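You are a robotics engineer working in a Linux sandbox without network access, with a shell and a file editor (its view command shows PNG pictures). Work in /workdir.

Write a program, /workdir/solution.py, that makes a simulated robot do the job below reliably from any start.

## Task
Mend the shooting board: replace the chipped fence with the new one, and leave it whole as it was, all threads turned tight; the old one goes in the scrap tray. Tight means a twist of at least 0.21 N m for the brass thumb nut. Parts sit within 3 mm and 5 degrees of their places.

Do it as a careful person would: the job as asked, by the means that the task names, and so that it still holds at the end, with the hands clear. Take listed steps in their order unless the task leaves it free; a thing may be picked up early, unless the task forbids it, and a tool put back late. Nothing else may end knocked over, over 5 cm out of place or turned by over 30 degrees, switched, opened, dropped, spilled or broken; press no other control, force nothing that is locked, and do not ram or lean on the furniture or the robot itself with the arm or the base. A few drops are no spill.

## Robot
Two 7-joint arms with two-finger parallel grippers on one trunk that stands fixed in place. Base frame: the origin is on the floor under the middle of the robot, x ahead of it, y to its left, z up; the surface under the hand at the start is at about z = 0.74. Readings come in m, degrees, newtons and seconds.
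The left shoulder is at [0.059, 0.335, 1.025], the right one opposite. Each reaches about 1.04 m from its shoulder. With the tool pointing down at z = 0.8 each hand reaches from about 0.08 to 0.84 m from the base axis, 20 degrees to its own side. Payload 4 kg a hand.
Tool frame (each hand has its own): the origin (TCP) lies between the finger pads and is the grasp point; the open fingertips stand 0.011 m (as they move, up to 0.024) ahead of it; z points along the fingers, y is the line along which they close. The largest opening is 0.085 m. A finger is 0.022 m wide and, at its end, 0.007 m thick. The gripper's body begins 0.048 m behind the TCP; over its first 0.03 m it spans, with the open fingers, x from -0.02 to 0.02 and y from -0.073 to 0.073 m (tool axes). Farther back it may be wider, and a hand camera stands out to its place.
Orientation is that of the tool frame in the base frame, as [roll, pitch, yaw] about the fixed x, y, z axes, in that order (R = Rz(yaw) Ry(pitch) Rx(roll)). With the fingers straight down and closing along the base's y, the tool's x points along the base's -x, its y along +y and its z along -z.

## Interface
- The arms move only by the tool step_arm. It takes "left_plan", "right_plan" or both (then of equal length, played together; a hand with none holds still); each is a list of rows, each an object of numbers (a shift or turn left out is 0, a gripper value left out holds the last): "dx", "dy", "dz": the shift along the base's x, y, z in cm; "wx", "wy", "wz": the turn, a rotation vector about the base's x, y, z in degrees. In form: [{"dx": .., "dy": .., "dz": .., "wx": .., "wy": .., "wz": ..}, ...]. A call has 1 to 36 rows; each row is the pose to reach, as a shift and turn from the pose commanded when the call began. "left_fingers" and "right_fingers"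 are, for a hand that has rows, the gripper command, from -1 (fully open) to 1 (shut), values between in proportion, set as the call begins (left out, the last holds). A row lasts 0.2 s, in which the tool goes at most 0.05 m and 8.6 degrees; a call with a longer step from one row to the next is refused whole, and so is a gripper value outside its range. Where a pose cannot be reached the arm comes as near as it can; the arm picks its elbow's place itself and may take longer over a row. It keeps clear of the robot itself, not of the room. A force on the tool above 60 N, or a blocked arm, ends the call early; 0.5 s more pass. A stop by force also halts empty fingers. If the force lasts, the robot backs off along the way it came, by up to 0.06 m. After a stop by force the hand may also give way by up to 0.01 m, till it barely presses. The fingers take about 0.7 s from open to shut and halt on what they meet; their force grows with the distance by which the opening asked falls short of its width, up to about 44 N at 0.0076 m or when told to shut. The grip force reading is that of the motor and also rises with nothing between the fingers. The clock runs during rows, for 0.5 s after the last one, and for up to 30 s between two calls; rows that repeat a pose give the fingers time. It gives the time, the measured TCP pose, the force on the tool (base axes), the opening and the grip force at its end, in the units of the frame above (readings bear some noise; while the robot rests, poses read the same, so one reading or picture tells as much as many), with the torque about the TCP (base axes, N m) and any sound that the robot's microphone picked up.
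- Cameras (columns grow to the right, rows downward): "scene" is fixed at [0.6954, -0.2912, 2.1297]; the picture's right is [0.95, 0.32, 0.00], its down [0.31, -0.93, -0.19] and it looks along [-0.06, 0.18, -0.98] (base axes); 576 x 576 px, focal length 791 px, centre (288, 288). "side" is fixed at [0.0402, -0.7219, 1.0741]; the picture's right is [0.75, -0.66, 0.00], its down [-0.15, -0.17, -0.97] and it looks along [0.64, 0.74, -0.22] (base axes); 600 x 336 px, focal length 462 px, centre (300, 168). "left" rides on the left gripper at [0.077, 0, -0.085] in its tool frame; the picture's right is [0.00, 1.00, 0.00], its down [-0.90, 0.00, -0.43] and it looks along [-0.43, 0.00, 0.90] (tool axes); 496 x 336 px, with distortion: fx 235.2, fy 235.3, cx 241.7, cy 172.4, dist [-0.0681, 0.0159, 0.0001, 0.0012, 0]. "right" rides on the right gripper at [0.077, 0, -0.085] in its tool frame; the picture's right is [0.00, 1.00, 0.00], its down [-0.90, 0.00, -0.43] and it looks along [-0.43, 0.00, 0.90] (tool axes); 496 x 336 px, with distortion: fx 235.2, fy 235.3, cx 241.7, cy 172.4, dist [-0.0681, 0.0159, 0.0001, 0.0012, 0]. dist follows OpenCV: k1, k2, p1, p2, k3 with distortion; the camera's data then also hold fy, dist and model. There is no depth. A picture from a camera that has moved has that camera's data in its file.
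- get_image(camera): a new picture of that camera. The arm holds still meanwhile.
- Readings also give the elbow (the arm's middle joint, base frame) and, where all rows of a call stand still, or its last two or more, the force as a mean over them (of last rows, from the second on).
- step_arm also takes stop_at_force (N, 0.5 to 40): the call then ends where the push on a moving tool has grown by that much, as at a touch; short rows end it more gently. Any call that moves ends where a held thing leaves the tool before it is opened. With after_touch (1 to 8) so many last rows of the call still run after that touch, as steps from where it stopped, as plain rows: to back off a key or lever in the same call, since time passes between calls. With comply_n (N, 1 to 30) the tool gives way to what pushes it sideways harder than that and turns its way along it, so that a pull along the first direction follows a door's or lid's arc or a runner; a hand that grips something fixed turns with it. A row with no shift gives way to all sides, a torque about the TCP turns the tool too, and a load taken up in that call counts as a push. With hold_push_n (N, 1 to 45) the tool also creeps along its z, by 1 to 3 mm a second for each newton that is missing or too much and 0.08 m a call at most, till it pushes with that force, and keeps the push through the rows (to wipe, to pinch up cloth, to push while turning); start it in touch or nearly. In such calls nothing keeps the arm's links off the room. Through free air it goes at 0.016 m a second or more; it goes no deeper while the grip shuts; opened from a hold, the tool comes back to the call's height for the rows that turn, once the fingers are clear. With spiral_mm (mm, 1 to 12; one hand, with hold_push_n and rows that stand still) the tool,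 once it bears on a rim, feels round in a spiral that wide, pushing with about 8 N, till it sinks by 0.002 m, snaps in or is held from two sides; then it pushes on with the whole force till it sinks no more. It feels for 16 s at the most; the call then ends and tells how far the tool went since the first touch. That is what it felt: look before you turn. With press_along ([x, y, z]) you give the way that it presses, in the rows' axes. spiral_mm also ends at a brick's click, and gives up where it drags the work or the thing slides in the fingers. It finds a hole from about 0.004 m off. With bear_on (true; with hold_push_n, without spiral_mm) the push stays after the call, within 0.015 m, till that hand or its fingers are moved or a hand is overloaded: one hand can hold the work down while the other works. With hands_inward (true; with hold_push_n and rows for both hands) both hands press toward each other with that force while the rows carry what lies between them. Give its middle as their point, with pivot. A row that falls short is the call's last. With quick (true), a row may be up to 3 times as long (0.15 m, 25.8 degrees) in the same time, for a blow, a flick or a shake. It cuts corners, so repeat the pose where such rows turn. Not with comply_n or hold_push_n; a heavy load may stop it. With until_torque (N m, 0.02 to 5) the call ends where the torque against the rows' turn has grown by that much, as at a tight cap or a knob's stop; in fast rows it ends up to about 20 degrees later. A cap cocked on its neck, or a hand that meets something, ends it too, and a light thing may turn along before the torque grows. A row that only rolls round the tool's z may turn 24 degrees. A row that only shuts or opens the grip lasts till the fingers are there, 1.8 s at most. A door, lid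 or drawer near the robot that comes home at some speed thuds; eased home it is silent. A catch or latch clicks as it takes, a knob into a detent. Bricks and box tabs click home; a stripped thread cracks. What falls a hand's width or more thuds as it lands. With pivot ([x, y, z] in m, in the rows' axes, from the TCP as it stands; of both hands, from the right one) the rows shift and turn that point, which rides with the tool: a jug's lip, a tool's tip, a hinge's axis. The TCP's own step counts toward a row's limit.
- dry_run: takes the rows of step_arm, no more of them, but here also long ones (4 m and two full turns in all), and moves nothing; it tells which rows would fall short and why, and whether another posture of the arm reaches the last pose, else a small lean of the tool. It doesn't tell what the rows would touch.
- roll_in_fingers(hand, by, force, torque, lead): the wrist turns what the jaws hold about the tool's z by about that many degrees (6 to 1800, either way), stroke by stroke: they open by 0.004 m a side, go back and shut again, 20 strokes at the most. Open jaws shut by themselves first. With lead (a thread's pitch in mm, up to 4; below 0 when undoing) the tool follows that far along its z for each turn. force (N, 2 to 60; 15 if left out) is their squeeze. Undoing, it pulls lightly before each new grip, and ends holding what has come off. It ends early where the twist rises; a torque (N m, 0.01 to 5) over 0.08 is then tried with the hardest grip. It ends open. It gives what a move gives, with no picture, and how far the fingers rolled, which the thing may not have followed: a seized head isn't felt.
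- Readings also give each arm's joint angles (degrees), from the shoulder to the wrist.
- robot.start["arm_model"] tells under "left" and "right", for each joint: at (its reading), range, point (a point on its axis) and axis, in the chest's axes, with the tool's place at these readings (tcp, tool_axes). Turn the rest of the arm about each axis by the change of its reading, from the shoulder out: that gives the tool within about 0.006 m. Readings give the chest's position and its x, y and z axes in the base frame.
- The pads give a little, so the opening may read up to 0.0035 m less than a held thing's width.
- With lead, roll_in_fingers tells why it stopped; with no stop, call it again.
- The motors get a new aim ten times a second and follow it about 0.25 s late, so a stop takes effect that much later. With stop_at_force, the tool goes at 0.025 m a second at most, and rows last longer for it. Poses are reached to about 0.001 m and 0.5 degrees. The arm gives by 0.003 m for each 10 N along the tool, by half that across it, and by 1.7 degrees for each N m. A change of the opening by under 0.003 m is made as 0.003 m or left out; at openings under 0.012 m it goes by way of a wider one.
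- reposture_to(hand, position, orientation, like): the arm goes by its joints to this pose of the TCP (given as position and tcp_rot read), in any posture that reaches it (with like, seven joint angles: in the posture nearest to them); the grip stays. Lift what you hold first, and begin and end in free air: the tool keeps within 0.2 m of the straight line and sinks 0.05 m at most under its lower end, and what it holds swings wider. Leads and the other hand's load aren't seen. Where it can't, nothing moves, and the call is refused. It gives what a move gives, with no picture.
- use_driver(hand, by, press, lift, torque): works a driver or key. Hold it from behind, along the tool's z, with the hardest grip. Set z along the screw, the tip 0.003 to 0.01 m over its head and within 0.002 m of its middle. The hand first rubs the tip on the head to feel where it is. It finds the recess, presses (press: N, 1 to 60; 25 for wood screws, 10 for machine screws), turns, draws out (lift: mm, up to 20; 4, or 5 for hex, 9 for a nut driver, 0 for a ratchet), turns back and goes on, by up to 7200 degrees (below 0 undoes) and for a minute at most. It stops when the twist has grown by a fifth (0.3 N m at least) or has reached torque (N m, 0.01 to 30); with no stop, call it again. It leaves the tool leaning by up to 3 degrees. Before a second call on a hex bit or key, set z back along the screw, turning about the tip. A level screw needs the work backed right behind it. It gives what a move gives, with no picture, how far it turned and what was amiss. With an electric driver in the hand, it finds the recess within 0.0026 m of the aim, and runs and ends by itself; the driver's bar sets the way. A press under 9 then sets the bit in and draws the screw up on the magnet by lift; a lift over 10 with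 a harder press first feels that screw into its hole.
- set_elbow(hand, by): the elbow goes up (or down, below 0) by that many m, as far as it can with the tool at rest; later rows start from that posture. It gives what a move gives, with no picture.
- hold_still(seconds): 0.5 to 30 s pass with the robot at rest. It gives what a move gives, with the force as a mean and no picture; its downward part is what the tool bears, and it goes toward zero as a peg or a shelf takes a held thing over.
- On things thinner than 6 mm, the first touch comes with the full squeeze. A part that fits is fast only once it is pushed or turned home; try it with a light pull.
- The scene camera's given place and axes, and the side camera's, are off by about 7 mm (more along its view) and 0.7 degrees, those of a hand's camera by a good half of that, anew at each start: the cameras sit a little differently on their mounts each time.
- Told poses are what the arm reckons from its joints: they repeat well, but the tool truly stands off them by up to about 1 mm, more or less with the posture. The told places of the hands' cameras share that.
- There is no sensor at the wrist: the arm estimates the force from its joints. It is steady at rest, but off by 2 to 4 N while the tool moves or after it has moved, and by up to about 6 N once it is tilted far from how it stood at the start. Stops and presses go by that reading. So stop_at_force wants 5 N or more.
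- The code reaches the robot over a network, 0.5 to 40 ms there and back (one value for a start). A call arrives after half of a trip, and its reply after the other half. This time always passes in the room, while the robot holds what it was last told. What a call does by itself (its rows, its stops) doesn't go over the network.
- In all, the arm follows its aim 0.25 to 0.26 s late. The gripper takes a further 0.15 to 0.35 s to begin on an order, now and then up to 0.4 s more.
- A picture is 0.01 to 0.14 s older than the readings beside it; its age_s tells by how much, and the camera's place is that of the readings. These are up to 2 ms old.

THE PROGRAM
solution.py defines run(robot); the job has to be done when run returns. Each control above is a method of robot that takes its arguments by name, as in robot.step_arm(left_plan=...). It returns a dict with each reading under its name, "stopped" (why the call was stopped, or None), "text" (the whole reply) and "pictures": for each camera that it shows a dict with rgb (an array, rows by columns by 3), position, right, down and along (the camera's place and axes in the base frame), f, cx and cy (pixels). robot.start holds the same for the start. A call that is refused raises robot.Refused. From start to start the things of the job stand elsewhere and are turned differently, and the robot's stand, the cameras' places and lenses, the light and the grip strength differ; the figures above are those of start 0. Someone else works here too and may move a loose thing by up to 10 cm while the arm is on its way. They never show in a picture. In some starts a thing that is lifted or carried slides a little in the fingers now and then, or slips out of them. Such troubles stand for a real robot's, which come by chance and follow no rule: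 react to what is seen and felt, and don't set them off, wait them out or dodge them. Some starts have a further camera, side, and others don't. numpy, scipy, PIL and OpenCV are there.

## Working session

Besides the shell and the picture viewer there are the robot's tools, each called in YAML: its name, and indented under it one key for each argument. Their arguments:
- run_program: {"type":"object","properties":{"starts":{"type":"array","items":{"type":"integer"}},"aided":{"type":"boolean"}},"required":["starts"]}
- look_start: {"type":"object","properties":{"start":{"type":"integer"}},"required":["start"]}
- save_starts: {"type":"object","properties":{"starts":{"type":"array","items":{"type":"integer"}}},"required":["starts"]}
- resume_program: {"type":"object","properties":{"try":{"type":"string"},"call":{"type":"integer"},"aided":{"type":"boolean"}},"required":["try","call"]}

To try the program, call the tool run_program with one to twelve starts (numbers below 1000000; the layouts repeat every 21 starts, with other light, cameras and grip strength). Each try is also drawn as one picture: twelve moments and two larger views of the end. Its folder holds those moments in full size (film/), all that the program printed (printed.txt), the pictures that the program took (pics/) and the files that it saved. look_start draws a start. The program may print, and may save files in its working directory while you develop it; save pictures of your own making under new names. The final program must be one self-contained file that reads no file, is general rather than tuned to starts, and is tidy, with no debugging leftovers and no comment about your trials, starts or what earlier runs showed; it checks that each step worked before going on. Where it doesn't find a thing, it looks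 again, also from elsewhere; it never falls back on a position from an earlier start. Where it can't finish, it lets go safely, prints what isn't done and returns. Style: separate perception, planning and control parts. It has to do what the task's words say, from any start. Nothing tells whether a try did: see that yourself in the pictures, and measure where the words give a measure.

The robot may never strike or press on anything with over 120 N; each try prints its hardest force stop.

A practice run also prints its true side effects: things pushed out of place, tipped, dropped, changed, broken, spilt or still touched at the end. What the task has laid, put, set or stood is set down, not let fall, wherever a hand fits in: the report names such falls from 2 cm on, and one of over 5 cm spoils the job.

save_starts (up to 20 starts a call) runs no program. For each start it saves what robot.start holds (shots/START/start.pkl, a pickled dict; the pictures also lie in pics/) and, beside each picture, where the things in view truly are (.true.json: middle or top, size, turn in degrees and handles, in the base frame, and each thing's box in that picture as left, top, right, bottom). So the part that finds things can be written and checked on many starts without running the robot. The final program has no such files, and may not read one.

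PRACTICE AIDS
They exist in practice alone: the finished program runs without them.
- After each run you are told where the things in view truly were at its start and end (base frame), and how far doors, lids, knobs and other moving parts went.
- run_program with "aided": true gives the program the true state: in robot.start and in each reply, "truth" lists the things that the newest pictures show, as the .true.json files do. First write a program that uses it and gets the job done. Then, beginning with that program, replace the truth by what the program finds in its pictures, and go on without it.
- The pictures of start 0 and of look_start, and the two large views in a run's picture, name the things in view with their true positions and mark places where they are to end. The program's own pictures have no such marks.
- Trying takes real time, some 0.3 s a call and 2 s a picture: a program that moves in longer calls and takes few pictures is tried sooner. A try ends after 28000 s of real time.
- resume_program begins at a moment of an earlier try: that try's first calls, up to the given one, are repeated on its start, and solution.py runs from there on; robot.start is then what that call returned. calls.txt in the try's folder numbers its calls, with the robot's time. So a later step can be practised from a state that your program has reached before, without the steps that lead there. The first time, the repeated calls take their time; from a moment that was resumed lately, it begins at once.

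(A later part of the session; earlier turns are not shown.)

```bash
cd /workdir && ls runs | tail -20 && cat runs/038_start126/log.txt | cut -c1-220 | head -150
```

```text
036_start134
036_start135
037_start117
037_start126
037_start127
037_start135
037_start96
037_start97
038_start126
038_start127
038_start135
038_start76
038_start80
038_start87
038_start88
038_start89
038_start90
038_start93
038_start96
038_start97
==== find the board, the scrap tray and the new fence at call 0 t=0 real=0
   1 6s l travel<park<survey n26 p[383.7,335.5,1035.6] h-0 e[-0.4,0.3,0.1,-0.2,0.1,-0.1] F[-0.5,-0.4,-0.5] Tz0.08 o85.1/0 q[-18,16,-22,92,4,87,-5]  
   2 12s r travel<park<survey n26 p[384.2,-334.3,1035.7] h-0 e[0.1,0.1,0.2,-0.1,-0.1,-0.1] F[-1.6,-1.2,0.3] Tz-0.19 o85.1/0 q[-15,15,-19,93,4,87,-4]  
   3 14s r travel<_overviews<search n9 p[512.7,-49.8,1084.4] h-0 e[-0.5,0.2,-0.1,-0.3,0.2,-0.0] F[-1.0,-1.6,0.4] Tz-0.01 o85.1/0 q[22,18,-26,84,29,63,-55]  
   4 PIC right new[644,-346,752]/-10/0 bar[670,-85,803]/-90/0 nut[620,-85,818]/-90/0 nut[720,-85,818]/-90/0 chi[670,-85,784]/-90/0 board[640,-15,781]/-90/0 tray[645,247,756]/-90/0
       discover shooting board s0.92 c0.96/0.01 m[642.1,-15.5,752.7] y0.1 t0 0.6s
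   5 18s r travel<calibrate<survey n14 p[601.6,16.1,890.2] h-74 e[0.5,-0.3,-0.8,0.1,0.0,-0.1] F[-1.8,-1.4,0.8] Tz-0.04 o85.1/0 q[27,54,-13,50,11,76,-112]  
   6 PIC right new[644,-346,752]/-10/0 bar[670,-85,803]/-90/0 nut[620,-85,818]/-90/0 nut[720,-85,818]/-90/0 chi[670,-85,784]/-90/0 board[640,-15,781]/-90/0 tray[645,247,756]/-90/0
   7 22s r travel<calibrate<survey n14 p[554.8,-88.7,891.5] h26 e[0.0,0.0,0.5,0.0,0.1,0.1] F[0.0,1.6,1.4] Tz-0.05 o85.1/0 q[6,45,-37,76,28,67,-19]  
   8 PIC right new[644,-346,752]/-10/0 bar[670,-85,803]/-90/0 nut[620,-85,818]/-90/0 nut[720,-85,818]/-90/0 chi[670,-85,784]/-90/0 board[640,-15,781]/-90/0 tray[645,247,756]/-90/0
   9 25s r travel<calibrate<survey n14 p[666.3,-116.2,890.4] h126 e[-0.1,-0.2,-0.6,0.0,0.1,0.0] F[-2.5,0.5,-0.4] Tz-0.06 o85.1/0 q[2,62,-55,49,46,85,85]  
  10 PIC right new[644,-346,752]/-10/0 bar[670,-85,803]/-90/0 nut[620,-85,818]/-90/0 nut[720,-85,818]/-90/0 chi[670,-85,784]/-90/0 board[640,-15,781]/-90/0 tray[645,247,756]/-90/0
       mount [0.98, 2.04, -2.99, -0.22, -0.29, -0.14] [638.9, -14.1, 740.0] -0.0 misfit 0.6
       mount [1.0, 2.02, -2.99, -0.22, -0.29, -0.14] [638.9, -14.1, 740.0] 0.0 misfit 0.6
  11 31s r travel<_overviews<search n20 p[513.0,-50.1,1085.4] h-0 e[-0.2,-0.1,0.9,0.4,-0.2,-0.1] F[-0.6,-0.7,0.5] Tz-0.15 o85.1/0 q[16,19,-34,84,32,64,-58]  
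  12 PIC right new[644,-346,752]/-10/0 bar[670,-85,803]/-90/0 nut[620,-85,818]/-90/0 nut[720,-85,818]/-90/0 chi[670,-85,784]/-90/0 board[640,-15,781]/-90/0 tray[645,247,756]/-90/0
       discover scrap tray s0.94 c1.00/0.00 m[642.6,249.0,755.5] y0.1 t0 0.8s
  13 32s r travel<_overviews<search n2 p[513.3,-50.2,1083.8] h-0 e[0.1,-0.2,-0.7,-0.4,0.2,-0.1] F[-1.8,-0.2,0.1] Tz-0.11 o85.1/0 q[17,20,-34,84,32,65,-58]  
  14 PIC right new[644,-346,752]/-10/0 bar[670,-85,803]/-90/0 nut[620,-85,818]/-90/0 nut[720,-85,818]/-90/0 chi[670,-85,784]/-90/0 board[640,-15,781]/-90/0 tray[645,247,756]/-90/0
       fit settled new fence s0.95 c1.00/0.00 m[642.7,-345.1,750.7] y80.2 t0 d[0.2,-0.8,-1.3,0.1,0.0,0.1]
       discover new fence s0.95 c1.00/0.00 m[642.5,-344.3,752.0] y80.2 t0 0.6s
==== take off the near nut at call 14 t=32 real=29
  15 35s r travel<find<reach_round n8 p[618.8,-83.9,892.4] h24 e[-0.1,0.2,-0.1,-0.0,0.1,-0.0] F[-1.7,-1.4,-0.2] Tz-0.13 o55.2/0 q[8,53,-37,59,30,75,-17]  
  16 PIC right new[644,-346,752]/-10/0 bar[670,-85,803]/-90/0 nut[620,-85,818]/-90/0 nut[720,-85,818]/-90/0 chi[670,-85,784]/-90/0 board[640,-15,781]/-90/0 tray[645,247,756]/-90/0
       fit see_board shooting board s0.97 c1.00/0.00 m[638.9,-14.1,756.5] y0.1 t0 d[0.1,0.1,0.5,0.1,-0.0,0.1]
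  17 36s r travel<reach_down<reach_round n2 p[619.5,-84.4,865.6] h24 e[0.5,-0.2,0.0,-0.0,0.1,0.0] F[-1.1,-1.0,-1.3] Tz0.04 o43.2/0 q[7,55,-38,61,32,72,-18]  
  18 38s r move<reach_down<reach_round n7 p[618.5,-84.6,836.5] h24 e[-0.5,-0.4,-0.1,-0.0,0.1,0.0] F[-0.8,0.0,0.4] Tz-0.06 o43.2/0 q[7,57,-37,64,32,68,-19]  
  19 40s r swing_to<unscrew<take_off n6 p[619.2,-84.2,836.9] h264 e[0.2,0.0,0.3,-0.1,-0.2,-0.2] F[-1.1,-2.0,-0.4] Tz-0.14 o43.2/0 q[44,57,47,66,-40,71,-95]  
  20 42s r set_fingers<grip<swing_to n1 p[620.0,-84.1,836.8] h264 e[1.0,0.1,0.2,-0.1,-0.3,0.1] F[1.9,-2.2,-0.4] Tz-0.11 o29.6/35 q[44,57,47,66,-40,71,-95]  
  21 44s r turn<turn_by_feel<unscrew n5 p[619.2,-84.2,836.9] h-62 e[-0.6,-0.7,0.2,-0.0,-0.4,0.1] F[-1.4,-1.4,0.3] Tz-0.16 o29.6/34 q[41,55,39,66,-33,68,-64]  
  22 45s r turn<turn_by_feel<unscrew n5 p[618.8,-84.6,837.1] h-27 e[-0.0,-0.1,0.2,0.1,-0.2,0.2] F[-0.6,-1.2,-2.4] Tz-0.1 o29.6/35 q[38,53,32,66,-28,67,-33]  
  23 47s r turn<turn_by_feel<unscrew n5 p[618.7,-85.2,837.3] h7 e[-0.0,-0.1,0.3,0.3,-0.1,0.2] F[-1.1,0.7,0.3] Tz-0.03 o29.6/35 q[34,52,23,66,-21,65,-3]  
  24 48s r turn<turn_by_feel<unscrew n5 p[618.9,-85.6,837.5] h41 e[-0.1,0.1,0.4,0.4,0.0,-0.0] F[-0.9,-0.2,0.5] Tz0.0 o29.6/35 q[30,51,15,65,-13,64,26]  
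  25 50s r turn<turn_by_feel<unscrew n5 p[619.5,-85.7,837.7] h75 e[0.2,0.2,0.5,0.3,0.2,-0.0] F[0.2,-1.1,-0.5] Tz-0.05 o29.6/35 q[27,51,8,65,-7,64,56]  
  26 51s r turn<turn_by_feel<unscrew n5 p[620.0,-85.5,837.9] h110 e[0.0,0.0,0.6,0.1,0.3,0.1] F[-1.9,-1.5,-0.7] Tz-0.2 o29.6/34 q[23,51,0,64,0,64,86]  
  27 53s r turn<turn_by_feel<unscrew n5 p[620.4,-85.1,837.9] h144 e[0.1,-0.0,0.5,-0.2,0.3,0.2] F[0.0,-0.5,0.2] Tz-0.24 o29.6/35 q[19,52,-7,63,6,64,116]  
  28 54s r set_fingers<release<unscrew n1 p[620.2,-85.2,837.4] h144 e[-0.1,-0.1,-0.0,-0.2,0.3,0.2] F[0.3,-0.6,0.3] Tz-0.06 o40.8/0 q[19,52,-7,64,6,64,116]  
  29 58s r swing_to<unscrew<take_off n13 p[619.4,-84.4,837.5] h264 e[-0.1,0.3,0.1,-0.0,-0.2,-0.3] F[0.1,-1.6,0.3] Tz-0.05 o40.8/0 q[48,62,61,66,-52,78,-89]  
  30 60s r set_fingers<grip<swing_to n1 p[620.1,-84.3,837.5] h264 e[0.6,0.4,0.1,-0.0,-0.3,0.2] F[2.0,-1.4,0.5] Tz-0.18 o29.6/35 q[48,62,61,66,-52,78,-89]  
  31 66s r turn<unscrew<take_off n30 p[620.5,-85.3,838.4] h144 e[0.9,0.1,0.1,0.1,-0.1,0.4] F[-0.8,-2.6,-1.5] Tz-0.12 o29.6/35 q[28,51,10,65,-9,64,126]  
  32 67s r set_fingers<release<unscrew n1 p[619.5,-85.4,838.3] h144 e[-0.1,0.0,0.0,-0.0,0.3,0.2] F[-2.3,-0.4,-0.5] Tz-0.07 o40.8/0 q[28,51,10,64,-9,64,126]  
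  33 72s r swing_to<unscrew<take_off n13 p[619.6,-83.9,837.7] h264 e[-0.2,0.9,-0.6,-0.3,-0.2,-0.0] F[-0.4,0.0,0.8] Tz-0.1 o40.8/0 q[50,64,66,66,-56,80,-88]  
  34 73s r set_fingers<grip<swing_to n1 p[620.0,-83.9,838.4] h264 e[0.2,0.9,0.1,-0.2,-0.3,-0.0] F[1.0,0.1,0.3] Tz-0.09 o29.6/35 q[50,64,66,66,-56,80,-88]  
  35 80s r turn<unscrew<take_off n30 p[620.7,-85.2,839.4] h144 e[0.2,0.3,0.3,-0.1,0.1,0.3] F[-1.9,-1.4,-0.9] Tz-0.05 o29.6/34 q[31,52,18,64,-15,65,130]  
  36 81s r set_fingers<release<unscrew n1 p[620.7,-85.2,839.4] h144 e[0.2,0.3,0.3,-0.1,0.1,0.3] F[-1.5,-0.4,-0.5] Tz-0.05 o40.8/0 q[31,52,17,64,-15,65,130]  
  37 85s r swing_to<unscrew<take_off n12 p[619.5,-85.4,838.7] h264 e[-0.4,-0.6,-0.4,-0.2,0.0,-0.3] F[-0.9,-0.2,-0.6] Tz-0.08 o40.8/0 q[50,64,67,66,-57,81,-87]  
  38 86s r set_fingers<grip<swing_to n1 p[620.3,-84.1,839.0] h264 e[0.4,0.7,-0.1,-0.2,-0.1,0.2] F[0.9,-1.0,-0.7] Tz0.0 o29.6/34 q[50,64,67,66,-57,81,-87]  
  39 93s r turn<unscrew<take_off n30 p[620.6,-85.4,839.8] h144 e[0.3,0.1,-0.1,-0.1,-0.1,0.2] F[-1.9,-3.8,-1.0] Tz-0.1 o29.6/35 q[33,52,21,65,-18,65,132]  
  40 94s r set_fingers<release<unscrew n1 p[620.6,-85.0,839.8] h144 e[0.3,0.5,-0.1,-0.1,0.3,0.2] F[-1.7,-1.5,-0.5] Tz-0.07 o40.8/0 q[33,52,21,64,-18,66,131]  
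  41 98s r swing_to<unscrew<take_off n13 p[619.8,-84.0,839.6] h264 e[-0.2,0.8,-0.3,-0.1,-0.2,-0.0] F[-0.7,-0.5,-0.7] Tz-0.05 o40.8/0 q[50,65,68,66,-58,82,-87]  
  42 100s r set_fingers<grip<swing_to n1 p[620.3,-84.0,839.8] h264 e[0.3,0.8,-0.1,-0.1,-0.3,-0.0] F[1.0,0.0,-0.5] Tz-0.03 o29.6/35 q[50,65,68,66,-58,82,-87]  
  43 106s r turn<unscrew<take_off n30 p[621.1,-85.4,840.9] h144 e[0.5,0.1,0.1,-0.1,-0.0,0.1] F[-0.5,-4.1,-0.9] Tz-0.15 o29.6/34 q[34,52,22,65,-19,66,132]  
  44 107s r set_fingers<release<unscrew n1 p[620.6,-84.3,840.8] h144 e[0.0,1.2,0.0,-0.1,-0.0,0.2] F[-1.0,-0.9,-0.3] Tz-0.07 o40.8/0 q[34,52,22,65,-19,66,132]  
  45 112s r swing_to<unscrew<take_off n13 p[619.5,-83.8,840.6] h264 e[-0.7,1.1,-0.2,-0.2,0.1,-0.2] F[-1.1,-1.7,-1.8] Tz-0.04 o40.8/0 q[50,65,70,65,-59,83,-87]  
  46 113s r set_fingers<grip<swing_to n1 p[620.5,-84.0,840.5] h264 e[0.3,0.9,-0.3,-0.2,0.2,-0.2] F[-2.2,-2.0,-1.6] Tz-0.11 o29.6/35 q[50,65,70,65,-59,83,-87]  
  47 120s r turn<unscrew<take_off n30 p[621.1,-85.6,841.5] h144 e[0.3,0.0,-0.1,-0.1,0.1,0.0] F[-1.3,-2.9,0.1] Tz-0.01 o29.6/35 q[35,52,26,65,-22,66,134]  
  48 121s r set_fingers<release<unscrew n1 p[620.9,-85.2,841.5] h144 e[0.1,0.4,-0.1,-0.1,0.1,0.1] F[-2.5,-0.9,-0.1] Tz-0.12 o40.8/0 q[35,52,26,65,-22,66,134]  
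  49 125s r swing_to<unscrew<take_off n13 p[620.4,-84.1,841.9] h264 e[0.1,0.8,0.3,-0.2,-0.1,-0.2] F[-1.4,1.6,0.4] Tz-0.13 o40.8/0 q[50,66,71,65,-60,84,-87]  
  50 126s r set_fingers<grip<swing_to n1 p[620.4,-84.5,841.3] h264 e[0.1,0.4,-0.3,-0.3,0.0,0.1] F[-1.9,1.2,-0.5] Tz-0.16 o29.6/35 q[50,66,71,65,-60,83,-86]  
  51 133s r turn<unscrew<take_off n30 p[620.5,-85.3,842.2] h144 e[-0.1,-0.0,-0.2,-0.1,-0.1,0.0] F[-0.4,-1.4,2.0] Tz-0.27 o29.6/35 q[36,53,28,65,-24,67,135]  
  52 134s r set_fingers<release<unscrew n1 p[620.5,-84.8,842.5] h144 e[-0.1,0.5,0.1,-0.1,-0.1,0.1] F[0.7,0.7,1.4] Tz-0.2 o40.3/0 q[36,53,28,65,-24,67,135]  
  53 138s r swing_to<unscrew<take_off n12 p[620.0,-85.0,842.4] h264 e[-0.2,-0.1,-0.0,-0.2,-0.2,-0.2] F[-1.0,-3.2,-1.5] Tz-0.22 o40.8/0 q[51,67,73,66,-62,85,-86]  
  54 140s r set_fingers<grip<swing_to n1 p[620.5,-84.8,842.4] h264 e[0.3,0.1,-0.0,-0.2,-0.1,-0.2] F[-2.0,-2.4,-1.3] Tz-0.22 o29.6/36 q[51,67,73,66,-62,85,-86]  
  55 146s r turn<unscrew<take_off n30 p[620.3,-85.2,843.3] h144 e[0.1,0.0,0.0,-0.0,0.1,0.1] F[-1.4,-2.3,-3.8] Tz-0.21 o29.6/34 q[37,53,30,65,-25,68,136]  
  56 147s r set_fingers<release<unscrew n1 p[620.4,-85.1,843.5] h144 e[0.2,0.1,0.2,-0.0,0.1,0.1] F[-1.6,-1.2,-3.4] Tz-0.19 o40.3/0 q[37,53,30,65,-25,68,136]  
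  57 152s r swing_to<unscrew<take_off n13 p[620.3,-83.8,843.4] h264 e[0.0,1.1,0.1,-0.2,-0.3,-0.1] F[-2.7,-2.3,0.6] Tz-0.01 o40.3/0 q[51,67,74,66,-63,85,-85]  
  58 153s r set_fingers<grip<swing_to n1 p[620.3,-84.0,843.2] h264 e[0.0,0.9,-0.1,-0.2,-0.3,-0.1] F[-2.7,-2.1,0.4] Tz-0.06 o29.6/35 q[51,67,74,66,-63,85,-85]  
  59 160s r turn<unscrew<take_off n30 p[620.7,-85.1,844.1] h144 e[-0.4,0.3,-0.0,-0.1,-0.1,-0.1] F[-0.9,-2.8,0.8] Tz-0.1 o29.1/34 q[38,53,32,65,-27,68,137]  
  60 161s r set_fingers<release<unscrew n1 p[620.7,-85.0,844.2] h144 e[-0.4,0.4,0.1,-0.1,-0.1,-0.1] F[-1.5,-1.8,0.3] Tz-0.15 o40.3/0 q[38,53,32,65,-27,68,137]  
  61 166s r swing_to<unscrew<take_off n12 p[619.8,-83.8,843.9] h264 e[-0.4,1.0,-0.2,-0.3,-0.4,-0.2] F[-0.1,-0.5,0.2] Tz-0.11 o40.3/0 q[52,68,76,66,-64,86,-85]  
  62 167s r set_fingers<grip<swing_to n1 p[619.9,-84.2,843.7] h264 e[-0.3,0.6,-0.4,-0.3,-0.4,-0.1] F[-0.1,-1.1,-0.1] Tz-0.11 o29.1/35 q[52,68,76,66,-64,86,-85]  
  63 170s r turn<unscrew<take_off n15 p[618.9,-85.8,843.3] h24 e[-1.0,-0.5,-0.8,-0.0,-0.0,0.3] F[-4.9,-2.8,0.5] Tz0.05 o28.8/34 q[48,60,59,66,-50,77,29]  
  64 171s r move<comes_up<unscrew n3 p[619.0,-85.7,846.8] h24 e[0.1,0.1,-0.5,0.1,-0.2,0.2] F[-3.0,-0.8,0.1] Tz-0.15 o28.8/35 q[48,60,59,66,-50,77,29]  
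  65 172s r lift<unscrew<take_off n1 p[618.8,-85.8,846.5] h24 e[-0.2,-0.1,-0.8,0.1,-0.2,0.1] F[-3.1,-0.8,-0.2] Tz-0.16 o28.8/34 q[48,60,59,66,-50,77,29]  
  66 174s r move<lift<unscrew n5 p[619.1,-85.1,866.5] h24 e[0.1,0.6,-0.2,0.1,-0.2,0.1] F[-0.7,-2.4,0.0] Tz-0.18 o28.8/34 q[47,59,59,64,-48,79,28]  
  67 PIC right new[644,-346,752]/-10/0 bar[670,-85,803]/-90/0 nut[621,-84,850]/39/0 nut[720,-85,818]/-90/0 chi[670,-85,784]/-90/0 board[640,-15,781]/-90/0 tray[645,247,756]/-90/0
       fit see_load thumb nut s0.97 c1.00/0.00 m[620.0,-84.5,849.6] y24.0 t0 d[-0.2,-0.2,-0.0,0.0,0.0,0.0]
  68 176s r travel<carry_over<put n8 p[629.2,-14.6,816.6] h29 e[0.0,1.0,-0.6,0.0,0.0,0.1] F[0.8,-0.5,0.1] Tz-0.18 o28.8/35 q[48,66,56,54,-50,79,24]  
  69 PIC right new[644,-346,752]/-10/0 bar[670,-85,803]/-90/0 nut[631,-14,800]/44/0 nut[720,-85,818]/-90/0 chi[670,-85,784]/-90/0 board[640,-15,781]/-90/0 tray[645,247,756]/-90/0
       fit see_load thumb nut s1.00 c1.00/0.00 m[629.7,-14.2,799.6] y29.2 t0 d[-0.3,-0.2,-0.1,0.0,0.0,-0.0]
  70 179s r move<touch_down<set_down n10 p[629.8,-15.1,797.4] h29 e[0.4,0.2,-0.0,0.0,0.0,0.1] F[-1.1,-0.2,-0.5] Tz-0.11 o28.8/35 q[48,67,56,55,-52,77,25]  stopped in row 10 (right hand): the force on the tool changed by 
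  71 180s r ease_down<touch_down<set_down n1 p[630.0,-15.2,797.4] h29 e[0.6,0.1,1.5,-0.0,-0.1,-0.0] F[-1.1,-0.6,0.7] Tz-0.11 o28.8/35 q[48,67,56,55,-52,77,25]  
  72 180s r ease_down<touch_down<set_down n1 p[630.0,-15.2,797.4] h29 e[0.6,0.1,3.0,-0.0,-0.1,-0.0] F[-2.2,-1.1,3.8] Tz-0.11 o28.8/35 q[48,67,56,55,-52,77,25]  
  73 181s r move<set_down<put n2 p[630.1,-15.1,797.4] h29 e[0.7,0.2,0.5,-0.0,-0.1,-0.0] F[-0.9,-0.5,1.4] Tz-0.12 o28.8/35 q[48,67,56,55,-51,77,25]  
  74 182s r set_fingers<release<set_down n1 p[630.0,-15.2,796.2] h29 e[0.6,0.1,-0.7,-0.1,-0.0,-0.0] F[-0.2,-0.4,-0.5] Tz-0.08 o40.0/0 q[48,67,56,55,-51,77,25]  
  75 184s r move<back_off<set_down n5 p[630.0,-15.5,851.9] h29 e[0.7,-0.2,0.0,-0.0,-0.1,-0.0] F[-0.5,0.3,0.1] Tz-0.06 o40.0/0 q[48,63,56,52,-49,82,23]  
  76 PIC right new[644,-346,752]/-10/0 bar[670,-85,803]/-90/0 nut[631,-14,780]/44/0 nut[720,-85,818]/-90/0 chi[670,-85,784]/-90/0 board[640,-15,781]/-90/0 tray[645,247,756]/-90/0
       fit see_lying thumb nut s0.98 c0.96/0.00 m[630.5,-14.7,779.5] y29.1 t0 d[0.5,0.3,-1.8,0.0,-0.0,0.0]
       fit settled thumb nut s0.98 c0.92/0.00 m[630.8,-14.5,780.2] y-163.1 t0 d[-0.4,-0.3,-1.1,0.0,-0.1,0.0]
==== take off the far nut at call 76 t=184 real=214
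  77 186s r travel<find<reach_round n5 p[711.8,-89.0,891.7] h21 e[1.0,-0.5,-0.5,0.0,-0.1,0.2] F[-0.6,-1.2,0.5] Tz-0.09 o55.2/0 q[38,62,57,49,-51,79,22]  
  78 PIC right new[644,-346,752]/-10/0 bar[670,-85,803]/-90/0 nut[631,-14,780]/44/0 nut[720,-85,818]/-90/0 chi[670,-85,784]/-90/0 board[640,-15,781]/-90/0 tray[645,247,756]/-90/0
       fit see_board shooting board s0.94 c0.99/0.00 m[639.6,-14.9,755.8] y-0.0 t0 d[-0.4,0.1,-0.2,0.1,-0.0,-0.1]
  79 187s r travel<reach_down<reach_round n2 p[715.9,-86.6,867.0] h20 e[0.3,-0.2,-0.1,0.1,0.2,-0.3] F[0.1,-0.9,0.0] Tz-0.09 o43.2/0 q[44,62,64,62,-62,69,31]  
  80 189s r move<reach_down<reach_round n7 p[716.3,-86.3,837.4] h21 e[0.7,0.1,-0.7,-0.1,-0.2,0.0] F[0.0,-0.8,0.7] Tz-0.1 o43.2/0 q[45,64,62,64,-63,66,32]  
  81 191s r swing_to<unscrew<take_off n4 p[717.0,-82.1,838.2] h-59 e[-0.4,-0.7,0.1,-0.2,-0.1,0.1] F[-1.8,-1.0,0.7] Tz-0.05 o43.2/0 q[43,76,79,36,-59,88,-66]  
  82 192s r set_fingers<grip<swing_to n1 p[718.0,-81.3,838.1] h-59 e[0.6,0.1,0.0,-0.1,-0.2,0.2] F[0.6,-0.5,1.3] Tz-0.02 o30.1/35 q[43,76,79,36,-59,88,-66]  
  83 194s r turn<turn_by_feel<unscrew n4 p[716.2,-83.4,837.9] h-27 e[-0.1,-0.7,-0.3,0.0,-0.1,0.2] F[-2.7,-2.2,0.0] Tz-0.11 o30.1/35 q[49,72,75,54,-60,75,-24]  
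  84 195s r turn<turn_by_feel<unscrew n4 p[715.5,-86.1,838.0] h5 e[-0.3,-0.3,-0.3,0.0,-0.2,0.1] F[-1.7,-1.6,1.4] Tz-0.01 o30.1/35 q[48,67,69,63,-64,68,15]  
  85 197s r turn<turn_by_feel<unscrew n4 p[716.5,-88.1,838.3] h37 e[0.0,0.6,-0.1,0.2,-0.2,-0.0] F[0.2,1.7,0.0] Tz-0.1 o30.1/34 q[42,64,61,63,-65,68,51]  
  86 198s r turn<turn_by_feel<unscrew n4 p[718.6,-89.5,838.3] h69 e[0.2,-0.0,-0.2,0.2,-0.1,0.3] F[-0.4,-1.5,0.1] Tz-0.23 o30.1/35 q[33,64,53,54,-63,76,80]  
  87 199s r turn<turn_by_feel<unscrew n4 p[721.4,-89.6,838.5] h101 e[0.4,-0.0,-0.1,-0.1,-0.1,0.1] F[-0.8,-1.5,-0.1] Tz-0.14 o30.1/35 q[25,69,49,35,-60,88,102]  
  88 200s r set_fingers<release<unscrew n1 p[721.4,-89.6,838.4] h101 e[0.4,-0.0,-0.2,-0.1,-0.1,0.1] F[-2.0,-1.8,0.0] Tz-0.11 o40.8/0 q[25,69,49,35,-60,88,102]  
  89 204s r swing_to<unscrew<take_off n9 p[718.1,-81.2,838.2] h-59 e[0.1,0.1,-0.4,-0.5,-0.2,0.2] F[-0.4,-0.3,-1.7] Tz-0.15 o40.8/0 q[43,76,79,35,-59,89,-66]  
  90 206s r set_fingers<grip<swing_to n1 p[718.1,-81.3,838.3] h-59 e[0.1,0.0,-0.3,-0.5,-0.1,0.1] F[-0.5,-0.5,-1.2] Tz-0.15 o29.6/34 q[43,76,79,35,-59,89,-66]  
  91 210s r turn<unscrew<take_off n20 p[721.3,-89.8,839.3] h101 e[0.6,-0.8,0.1,-0.1,-0.2,0.0] F[0.4,-3.0,-0.1] Tz-0.11 o29.6/35 q[25,69,49,35,-59,88,102]  
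  92 211s r set_fingers<release<unscrew n1 p[720.4,-88.7,839.1] h101 e[-0.3,0.3,-0.1,0.4,-0.0,0.2] F[-0.9,-1.1,0.3] Tz-0.09 o40.3/0 q[25,69,49,35,-61,89,102]  
  93 215s r swing_to<unscrew<take_off n9 p[718.1,-81.3,839.0] h-59 e[-0.1,0.3,-0.2,-0.4,-0.3,0.0] F[-2.1,-0.2,-0.7] Tz-0.04 o40.8/0 q[43,77,82,35,-62,89,-66]  
  94 216s r set_fingers<grip<swing_to n1 p[718.1,-81.8,838.8] h-59 e[-0.1,-0.2,-0.4,-0.5,-0.2,-0.0] F[-2.6,0.0,-0.2] Tz0.02 o29.6/35 q[43,77,82,35,-62,89,-66]  
  95 221s r turn<unscrew<take_off n20 p[720.9,-88.9,839.5] h101 e[-0.3,0.1,-0.2,0.3,-0.2,0.4] F[-1.1,-1.0,1.2] Tz-0.3 o29.1/35 q[25,70,51,35,-62,89,103]  
  96 222s r set_fingers<release<unscrew n1 p[720.9,-89.0,839.5] h101 e[-0.3,0.0,-0.2,0.2,-0.2,-0.1] F[-0.7,-1.2,0.6] Tz-0.24 o40.3/0 q[25,69,51,36,-62,89,102]  
  97 226s r swing_to<unscrew<take_off n8 p[717.3,-81.2,839.8] h-59 e[-0.8,0.3,0.1,-0.3,-0.1,-0.0] F[-1.6,-1.4,1.1] Tz-0.07 o40.3/0 q[43,76,81,36,-61,89,-66]  
  98 227s r set_fingers<grip<swing_to n1 p[717.8,-81.0,840.0] h-59 e[-0.3,0.5,0.3,-0.3,-0.2,0.1] F[0.4,-0.8,1.3] Tz-0.2 o30.1/35 q[43,76,81,36,-61,89,-66]  
  99 231s r turn<unscrew<take_off n20 p[721.3,-90.3,840.7] h101 e[0.3,-0.5,0.4,0.1,-0.2,0.3] F[-1.7,0.7,1.8] Tz-0.25 o30.1/35 q[25,70,53,35,-63,90,103]  
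 100 232s r set_fingers<release<unscrew n1 p[720.9,-90.0,840.3] h101 e[-0.1,-0.2,0.0,0.1,-0.2,0.1] F[-1.7,0.6,1.5] Tz-0.2 o40.8/0 q[25,70,53,35,-63,90,103]  
 101 236s r swing_to<unscrew<take_off n9 p[717.8,-81.8,840.0] h-59 e[-0.4,-0.1,-0.3,-0.2,-0.0,-0.0] F[-1.7,0.1,-0.2] Tz-0.15 o40.8/0 q[43,77,83,35,-63,90,-66]  
 102 237s r set_fingers<grip<swing_to n1 p[718.1,-81.4,840.1] h-59 e[-0.1,0.3,-0.2,-0.3,-0.1,-0.0] F[-0.1,0.9,0.0] Tz-0.15 o29.6/35 q[43,77,83,35,-63,90,-66]  
 103 242s r turn<unscrew<take_off n20 p[721.4,-89.5,840.8] h101 e[0.3,0.1,-0.0,0.1,-0.1,0.1] F[-1.0,-1.4,0.9] Tz-0.11 o29.6/35 q[26,70,54,35,-64,90,102]  
 104 243s r set_fingers<release<unscrew n1 p[721.4,-89.4,840.8] h101 e[0.3,0.2,-0.0,0.1,-0.1,0.2] F[-1.6,-1.0,1.1] Tz-0.08 o40.8/0 q[26,70,54,35,-64,90,103]  
 105 247s r swing_to<unscrew<take_off n8 p[718.2,-81.4,840.8] h-59 e[-0.1,0.2,-0.0,-0.3,-0.2,0.3] F[-1.7,-2.0,-0.2] Tz0.03 o40.8/0 q[43,77,83,36,-63,90,-65]  
 106 248s r set_fingers<grip<swing_to n1 p[718.2,-81.4,841.0] h-59 e[-0.1,0.2,0.2,-0.3,-0.2,0.3] F[-2.0,-2.4,0.1] Tz0.04 o29.1/35 q[43,77,83,36,-63,90,-65]  
 107 252s r turn<unscrew<take_off n20 p[721.5,-89.5,841.8] h101 e[0.3,0.0,0.4,0.1,0.0,0.0] F[-2.2,-0.1,0.4] Tz-0.16 o29.1/35 q[26,71,57,34,-67,91,103]  
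 108 254s r set_fingers<release<unscrew n1 p[721.5,-89.4,841.8] h101 e[0.3,0.1,0.4,0.1,0.0,0.0] F[-2.4,0.4,0.4] Tz-0.15 o40.3/0 q[26,71,57,34,-67,91,103]  
 109 257s r swing_to<unscrew<take_off n9 p[718.2,-82.0,841.3] h-59 e[-0.2,-0.4,-0.1,-0.4,0.1,0.1] F[-0.1,-0.8,1.6] Tz-0.23 o40.3/0 q[43,77,84,35,-64,91,-66]  
 110 258s r set_fingers<grip<swing_to n1 p[718.6,-81.8,841.5] h-59 e[0.2,-0.2,0.1,-0.4,0.0,0.2] F[-0.3,-0.7,1.7] Tz-0.12 o30.1/35 q[43,77,84,35,-64,91,-66]  
 111 263s r turn<unscrew<take_off n20 p[721.1,-89.2,842.4] h101 e[-0.0,-0.2,0.4,0.2,-0.2,-0.0] F[-1.3,-0.5,-0.9] Tz-0.19 o30.1/35 q[26,71,57,35,-67,91,103]  
 112 264s r set_fingers<release<unscrew n1 p[721.2,-89.2,842.5] h101 e[0.1,-0.2,0.5,0.2,-0.2,0.1] F[-1.8,-0.5,-1.0] Tz-0.22 o40.8/0 q[26,71,57,35,-67,91,103]  
 113 268s r swing_to<unscrew<take_off n9 p[718.7,-81.7,842.2] h-59 e[0.3,-0.0,0.2,-0.3,-0.2,0.0] F[-2.0,-0.1,-1.2] Tz0.0 o40.8/0 q[43,78,86,35,-66,91,-65]  
 114 269s r set_fingers<grip<swing_to n1 p[718.6,-82.0,841.9] h-59 e[0.2,-0.3,-0.1,-0.3,-0.1,-0.0] F[-2.4,-0.3,-1.4] Tz-0.12 o29.6/34 q[43,78,86,35,-66,91,-65]  
 115 274s r turn<unscrew<take_off n20 p[721.1,-89.0,842.6] h101 e[-0.1,-0.1,0.1,0.0,-0.2,-0.0] F[0.5,-0.8,0.6] Tz-0.11 o29.6/35 q[27,71,59,35,-69,92,103]  
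 116 275s r set_fingers<release<unscrew n1 p[721.1,-89.0,842.7] h101 e[-0.1,-0.1,0.2,0.0,-0.2,-0.0] F[-0.1,-0.8,0.2] Tz-0.12 o40.8/0 q[27,71,59,35,-69,92,103]  
 117 279s r swing_to<unscrew<take_off n9 p[717.9,-81.9,842.8] h-60 e[-0.5,-0.2,0.3,-0.3,0.1,-0.1] F[-1.1,-1.9,-0.1] Tz-0.07 o40.8/0 q[43,78,86,35,-66,91,-66]  
 118 280s r set_fingers<grip<swing_to n1 p[718.2,-81.6,843.2] h-60 e[-0.2,0.1,0.7,-0.2,-0.0,-0.1] F[0.3,-0.8,0.5] Tz-0.11 o29.1/36 q[43,78,86,35,-66,91,-66]  
 119 284s r turn<unscrew<take_off n20 p[721.3,-89.5,843.8] h101 e[-0.1,-0.0,0.7,-0.1,-0.0,-0.1] F[-0.7,-1.4,-0.8] Tz-0.22 o29.1/35 q[26,71,60,34,-70,92,103]  
 120 286s r set_fingers<release<unscrew n1 p[721.3,-89.5,843.8] h101 e[-0.1,-0.0,0.7,-0.1,-0.0,-0.1] F[-1.2,-0.8,-0.9] Tz-0.22 o40.3/0 q[26,71,60,34,-70,92,103]  
 121 289s r swing_to<unscrew<take_off n9 p[718.0,-81.3,843.3] h-59 e[-0.4,0.4,0.2,-0.4,0.0,-0.0] F[-2.6,-1.3,2.4] Tz0.07 o40.3/0 q[43,78,88,35,-68,92,-65]  
 122 290s r set_fingers<grip<swing_to n1 p[718.4,-81.3,843.5] h-59 e[0.0,0.4,0.4,-0.3,-0.1,-0.0] F[-1.7,-1.3,2.8] Tz0.09 o30.1/35 q[43,78,88,35,-68,92,-65]  
 123 295s r turn<unscrew<take_off n20 p[721.4,-89.7,844.0] h100 e[0.4,0.0,0.4,0.0,-0.2,-0.1] F[-0.9,-2.1,2.1] Tz-0.24 o30.1/35 q[27,72,63,35,-72,93,103]  
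 124 296s r set_fingers<release<unscrew n1 p[721.1,-89.5,843.7] h100 e[0.1,0.2,0.1,0.0,-0.2,-0.1] F[-2.3,-2.1,1.9] Tz-0.28 o40.8/0 q[27,72,63,35,-72,93,103]  
 125 300s r swing_to<unscrew<take_off n9 p[718.3,-81.5,844.5] h-59 e[-0.2,0.2,0.9,-0.3,-0.2,0.0] F[-1.1,-1.8,0.3] Tz-0.07 o40.8/0 q[43,78,89,35,-69,92,-65]  
 126 301s r set_fingers<grip<swing_to n1 p[718.4,-81.5,844.7] h-59 e[-0.1,0.2,1.1,-0.3,-0.2,0.0] F[-1.2,-1.8,0.7] Tz-0.07 o29.6/35 q[43,78,89,35,-69,92,-65]  
 127 306s r turn<unscrew<take_off n20 p[721.4,-89.5,845.3] h101 e[0.1,0.0,1.1,0.0,-0.2,0.3] F[-1.1,0.1,2.6] Tz-0.23 o29.6/35 q[27,72,64,34,-73,94,103]  
 128 307s r set_fingers<release<unscrew n1 p[721.2,-89.6,844.2] h101 e[-0.1,-0.1,0.0,0.1,-0.2,0.1] F[-1.8,0.0,0.5] Tz-0.2 o40.8/0 q[27,72,64,35,-73,93,103]  
 129 311s r swing_to<unscrew<take_off n8 p[718.0,-82.0,844.7] h-60 e[-0.5,-0.3,0.5,-0.4,-0.3,-0.3] F[-1.6,-0.9,0.3] Tz-0.1 o40.8/0 q[43,78,90,35,-69,92,-65]  
 130 312s r set_fingers<grip<swing_to n1 p[718.9,-82.1,844.5] h-59 e[0.4,-0.4,0.3,-0.4,-0.3,0.2] F[-0.6,-0.1,0.9] Tz-0.04 o29.1/35 q[43,78,90,35,-69,92,-65]  
 131 316s r turn<unscrew<take_off n20 p[721.2,-88.8,845.3] h101 e[0.1,-0.0,0.6,0.1,0.1,-0.1] F[-1.5,-0.8,-1.9] Tz-0.2 o29.1/34 q[27,73,67,34,-76,95,103]  
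 132 318s r set_fingers<release<unscrew n1 p[721.1,-88.7,845.3] h101 e[-0.0,0.1,0.6,0.1,0.1,-0.1] F[-2.2,-0.5,-1.6] Tz-0.19 o40.3/0 q[27,73,67,34,-76,95,103]  
 133 322s r swing_to<unscrew<take_off n9 p[718.7,-80.8,846.8] h-59 e[0.2,0.9,2.1,-0.4,0.2,0.3] F[-1.4,-1.0,-0.7] Tz-0.11 o40.3/0 q[43,78,90,34,-70,93,-65]  
 134 323s r set_fingers<grip<swing_to n1 p[718.4,-80.9,846.9] h-59 e[-0.1,0.8,2.2,-0.4,0.3,0.2] F[-3.0,-1.6,-0.1] Tz-0.15 o30.1/35 q[43,78,90,34,-70,93,-65]  
 135 328s r turn<unscrew<take_off n20 p[721.6,-90.0,847.4] h101 e[0.4,0.1,2.1,0.2,-0.2,0.1] F[-1.3,0.0,3.1] Tz-0.21 o30.1/35 q[27,73,67,35,-77,95,104]  
```

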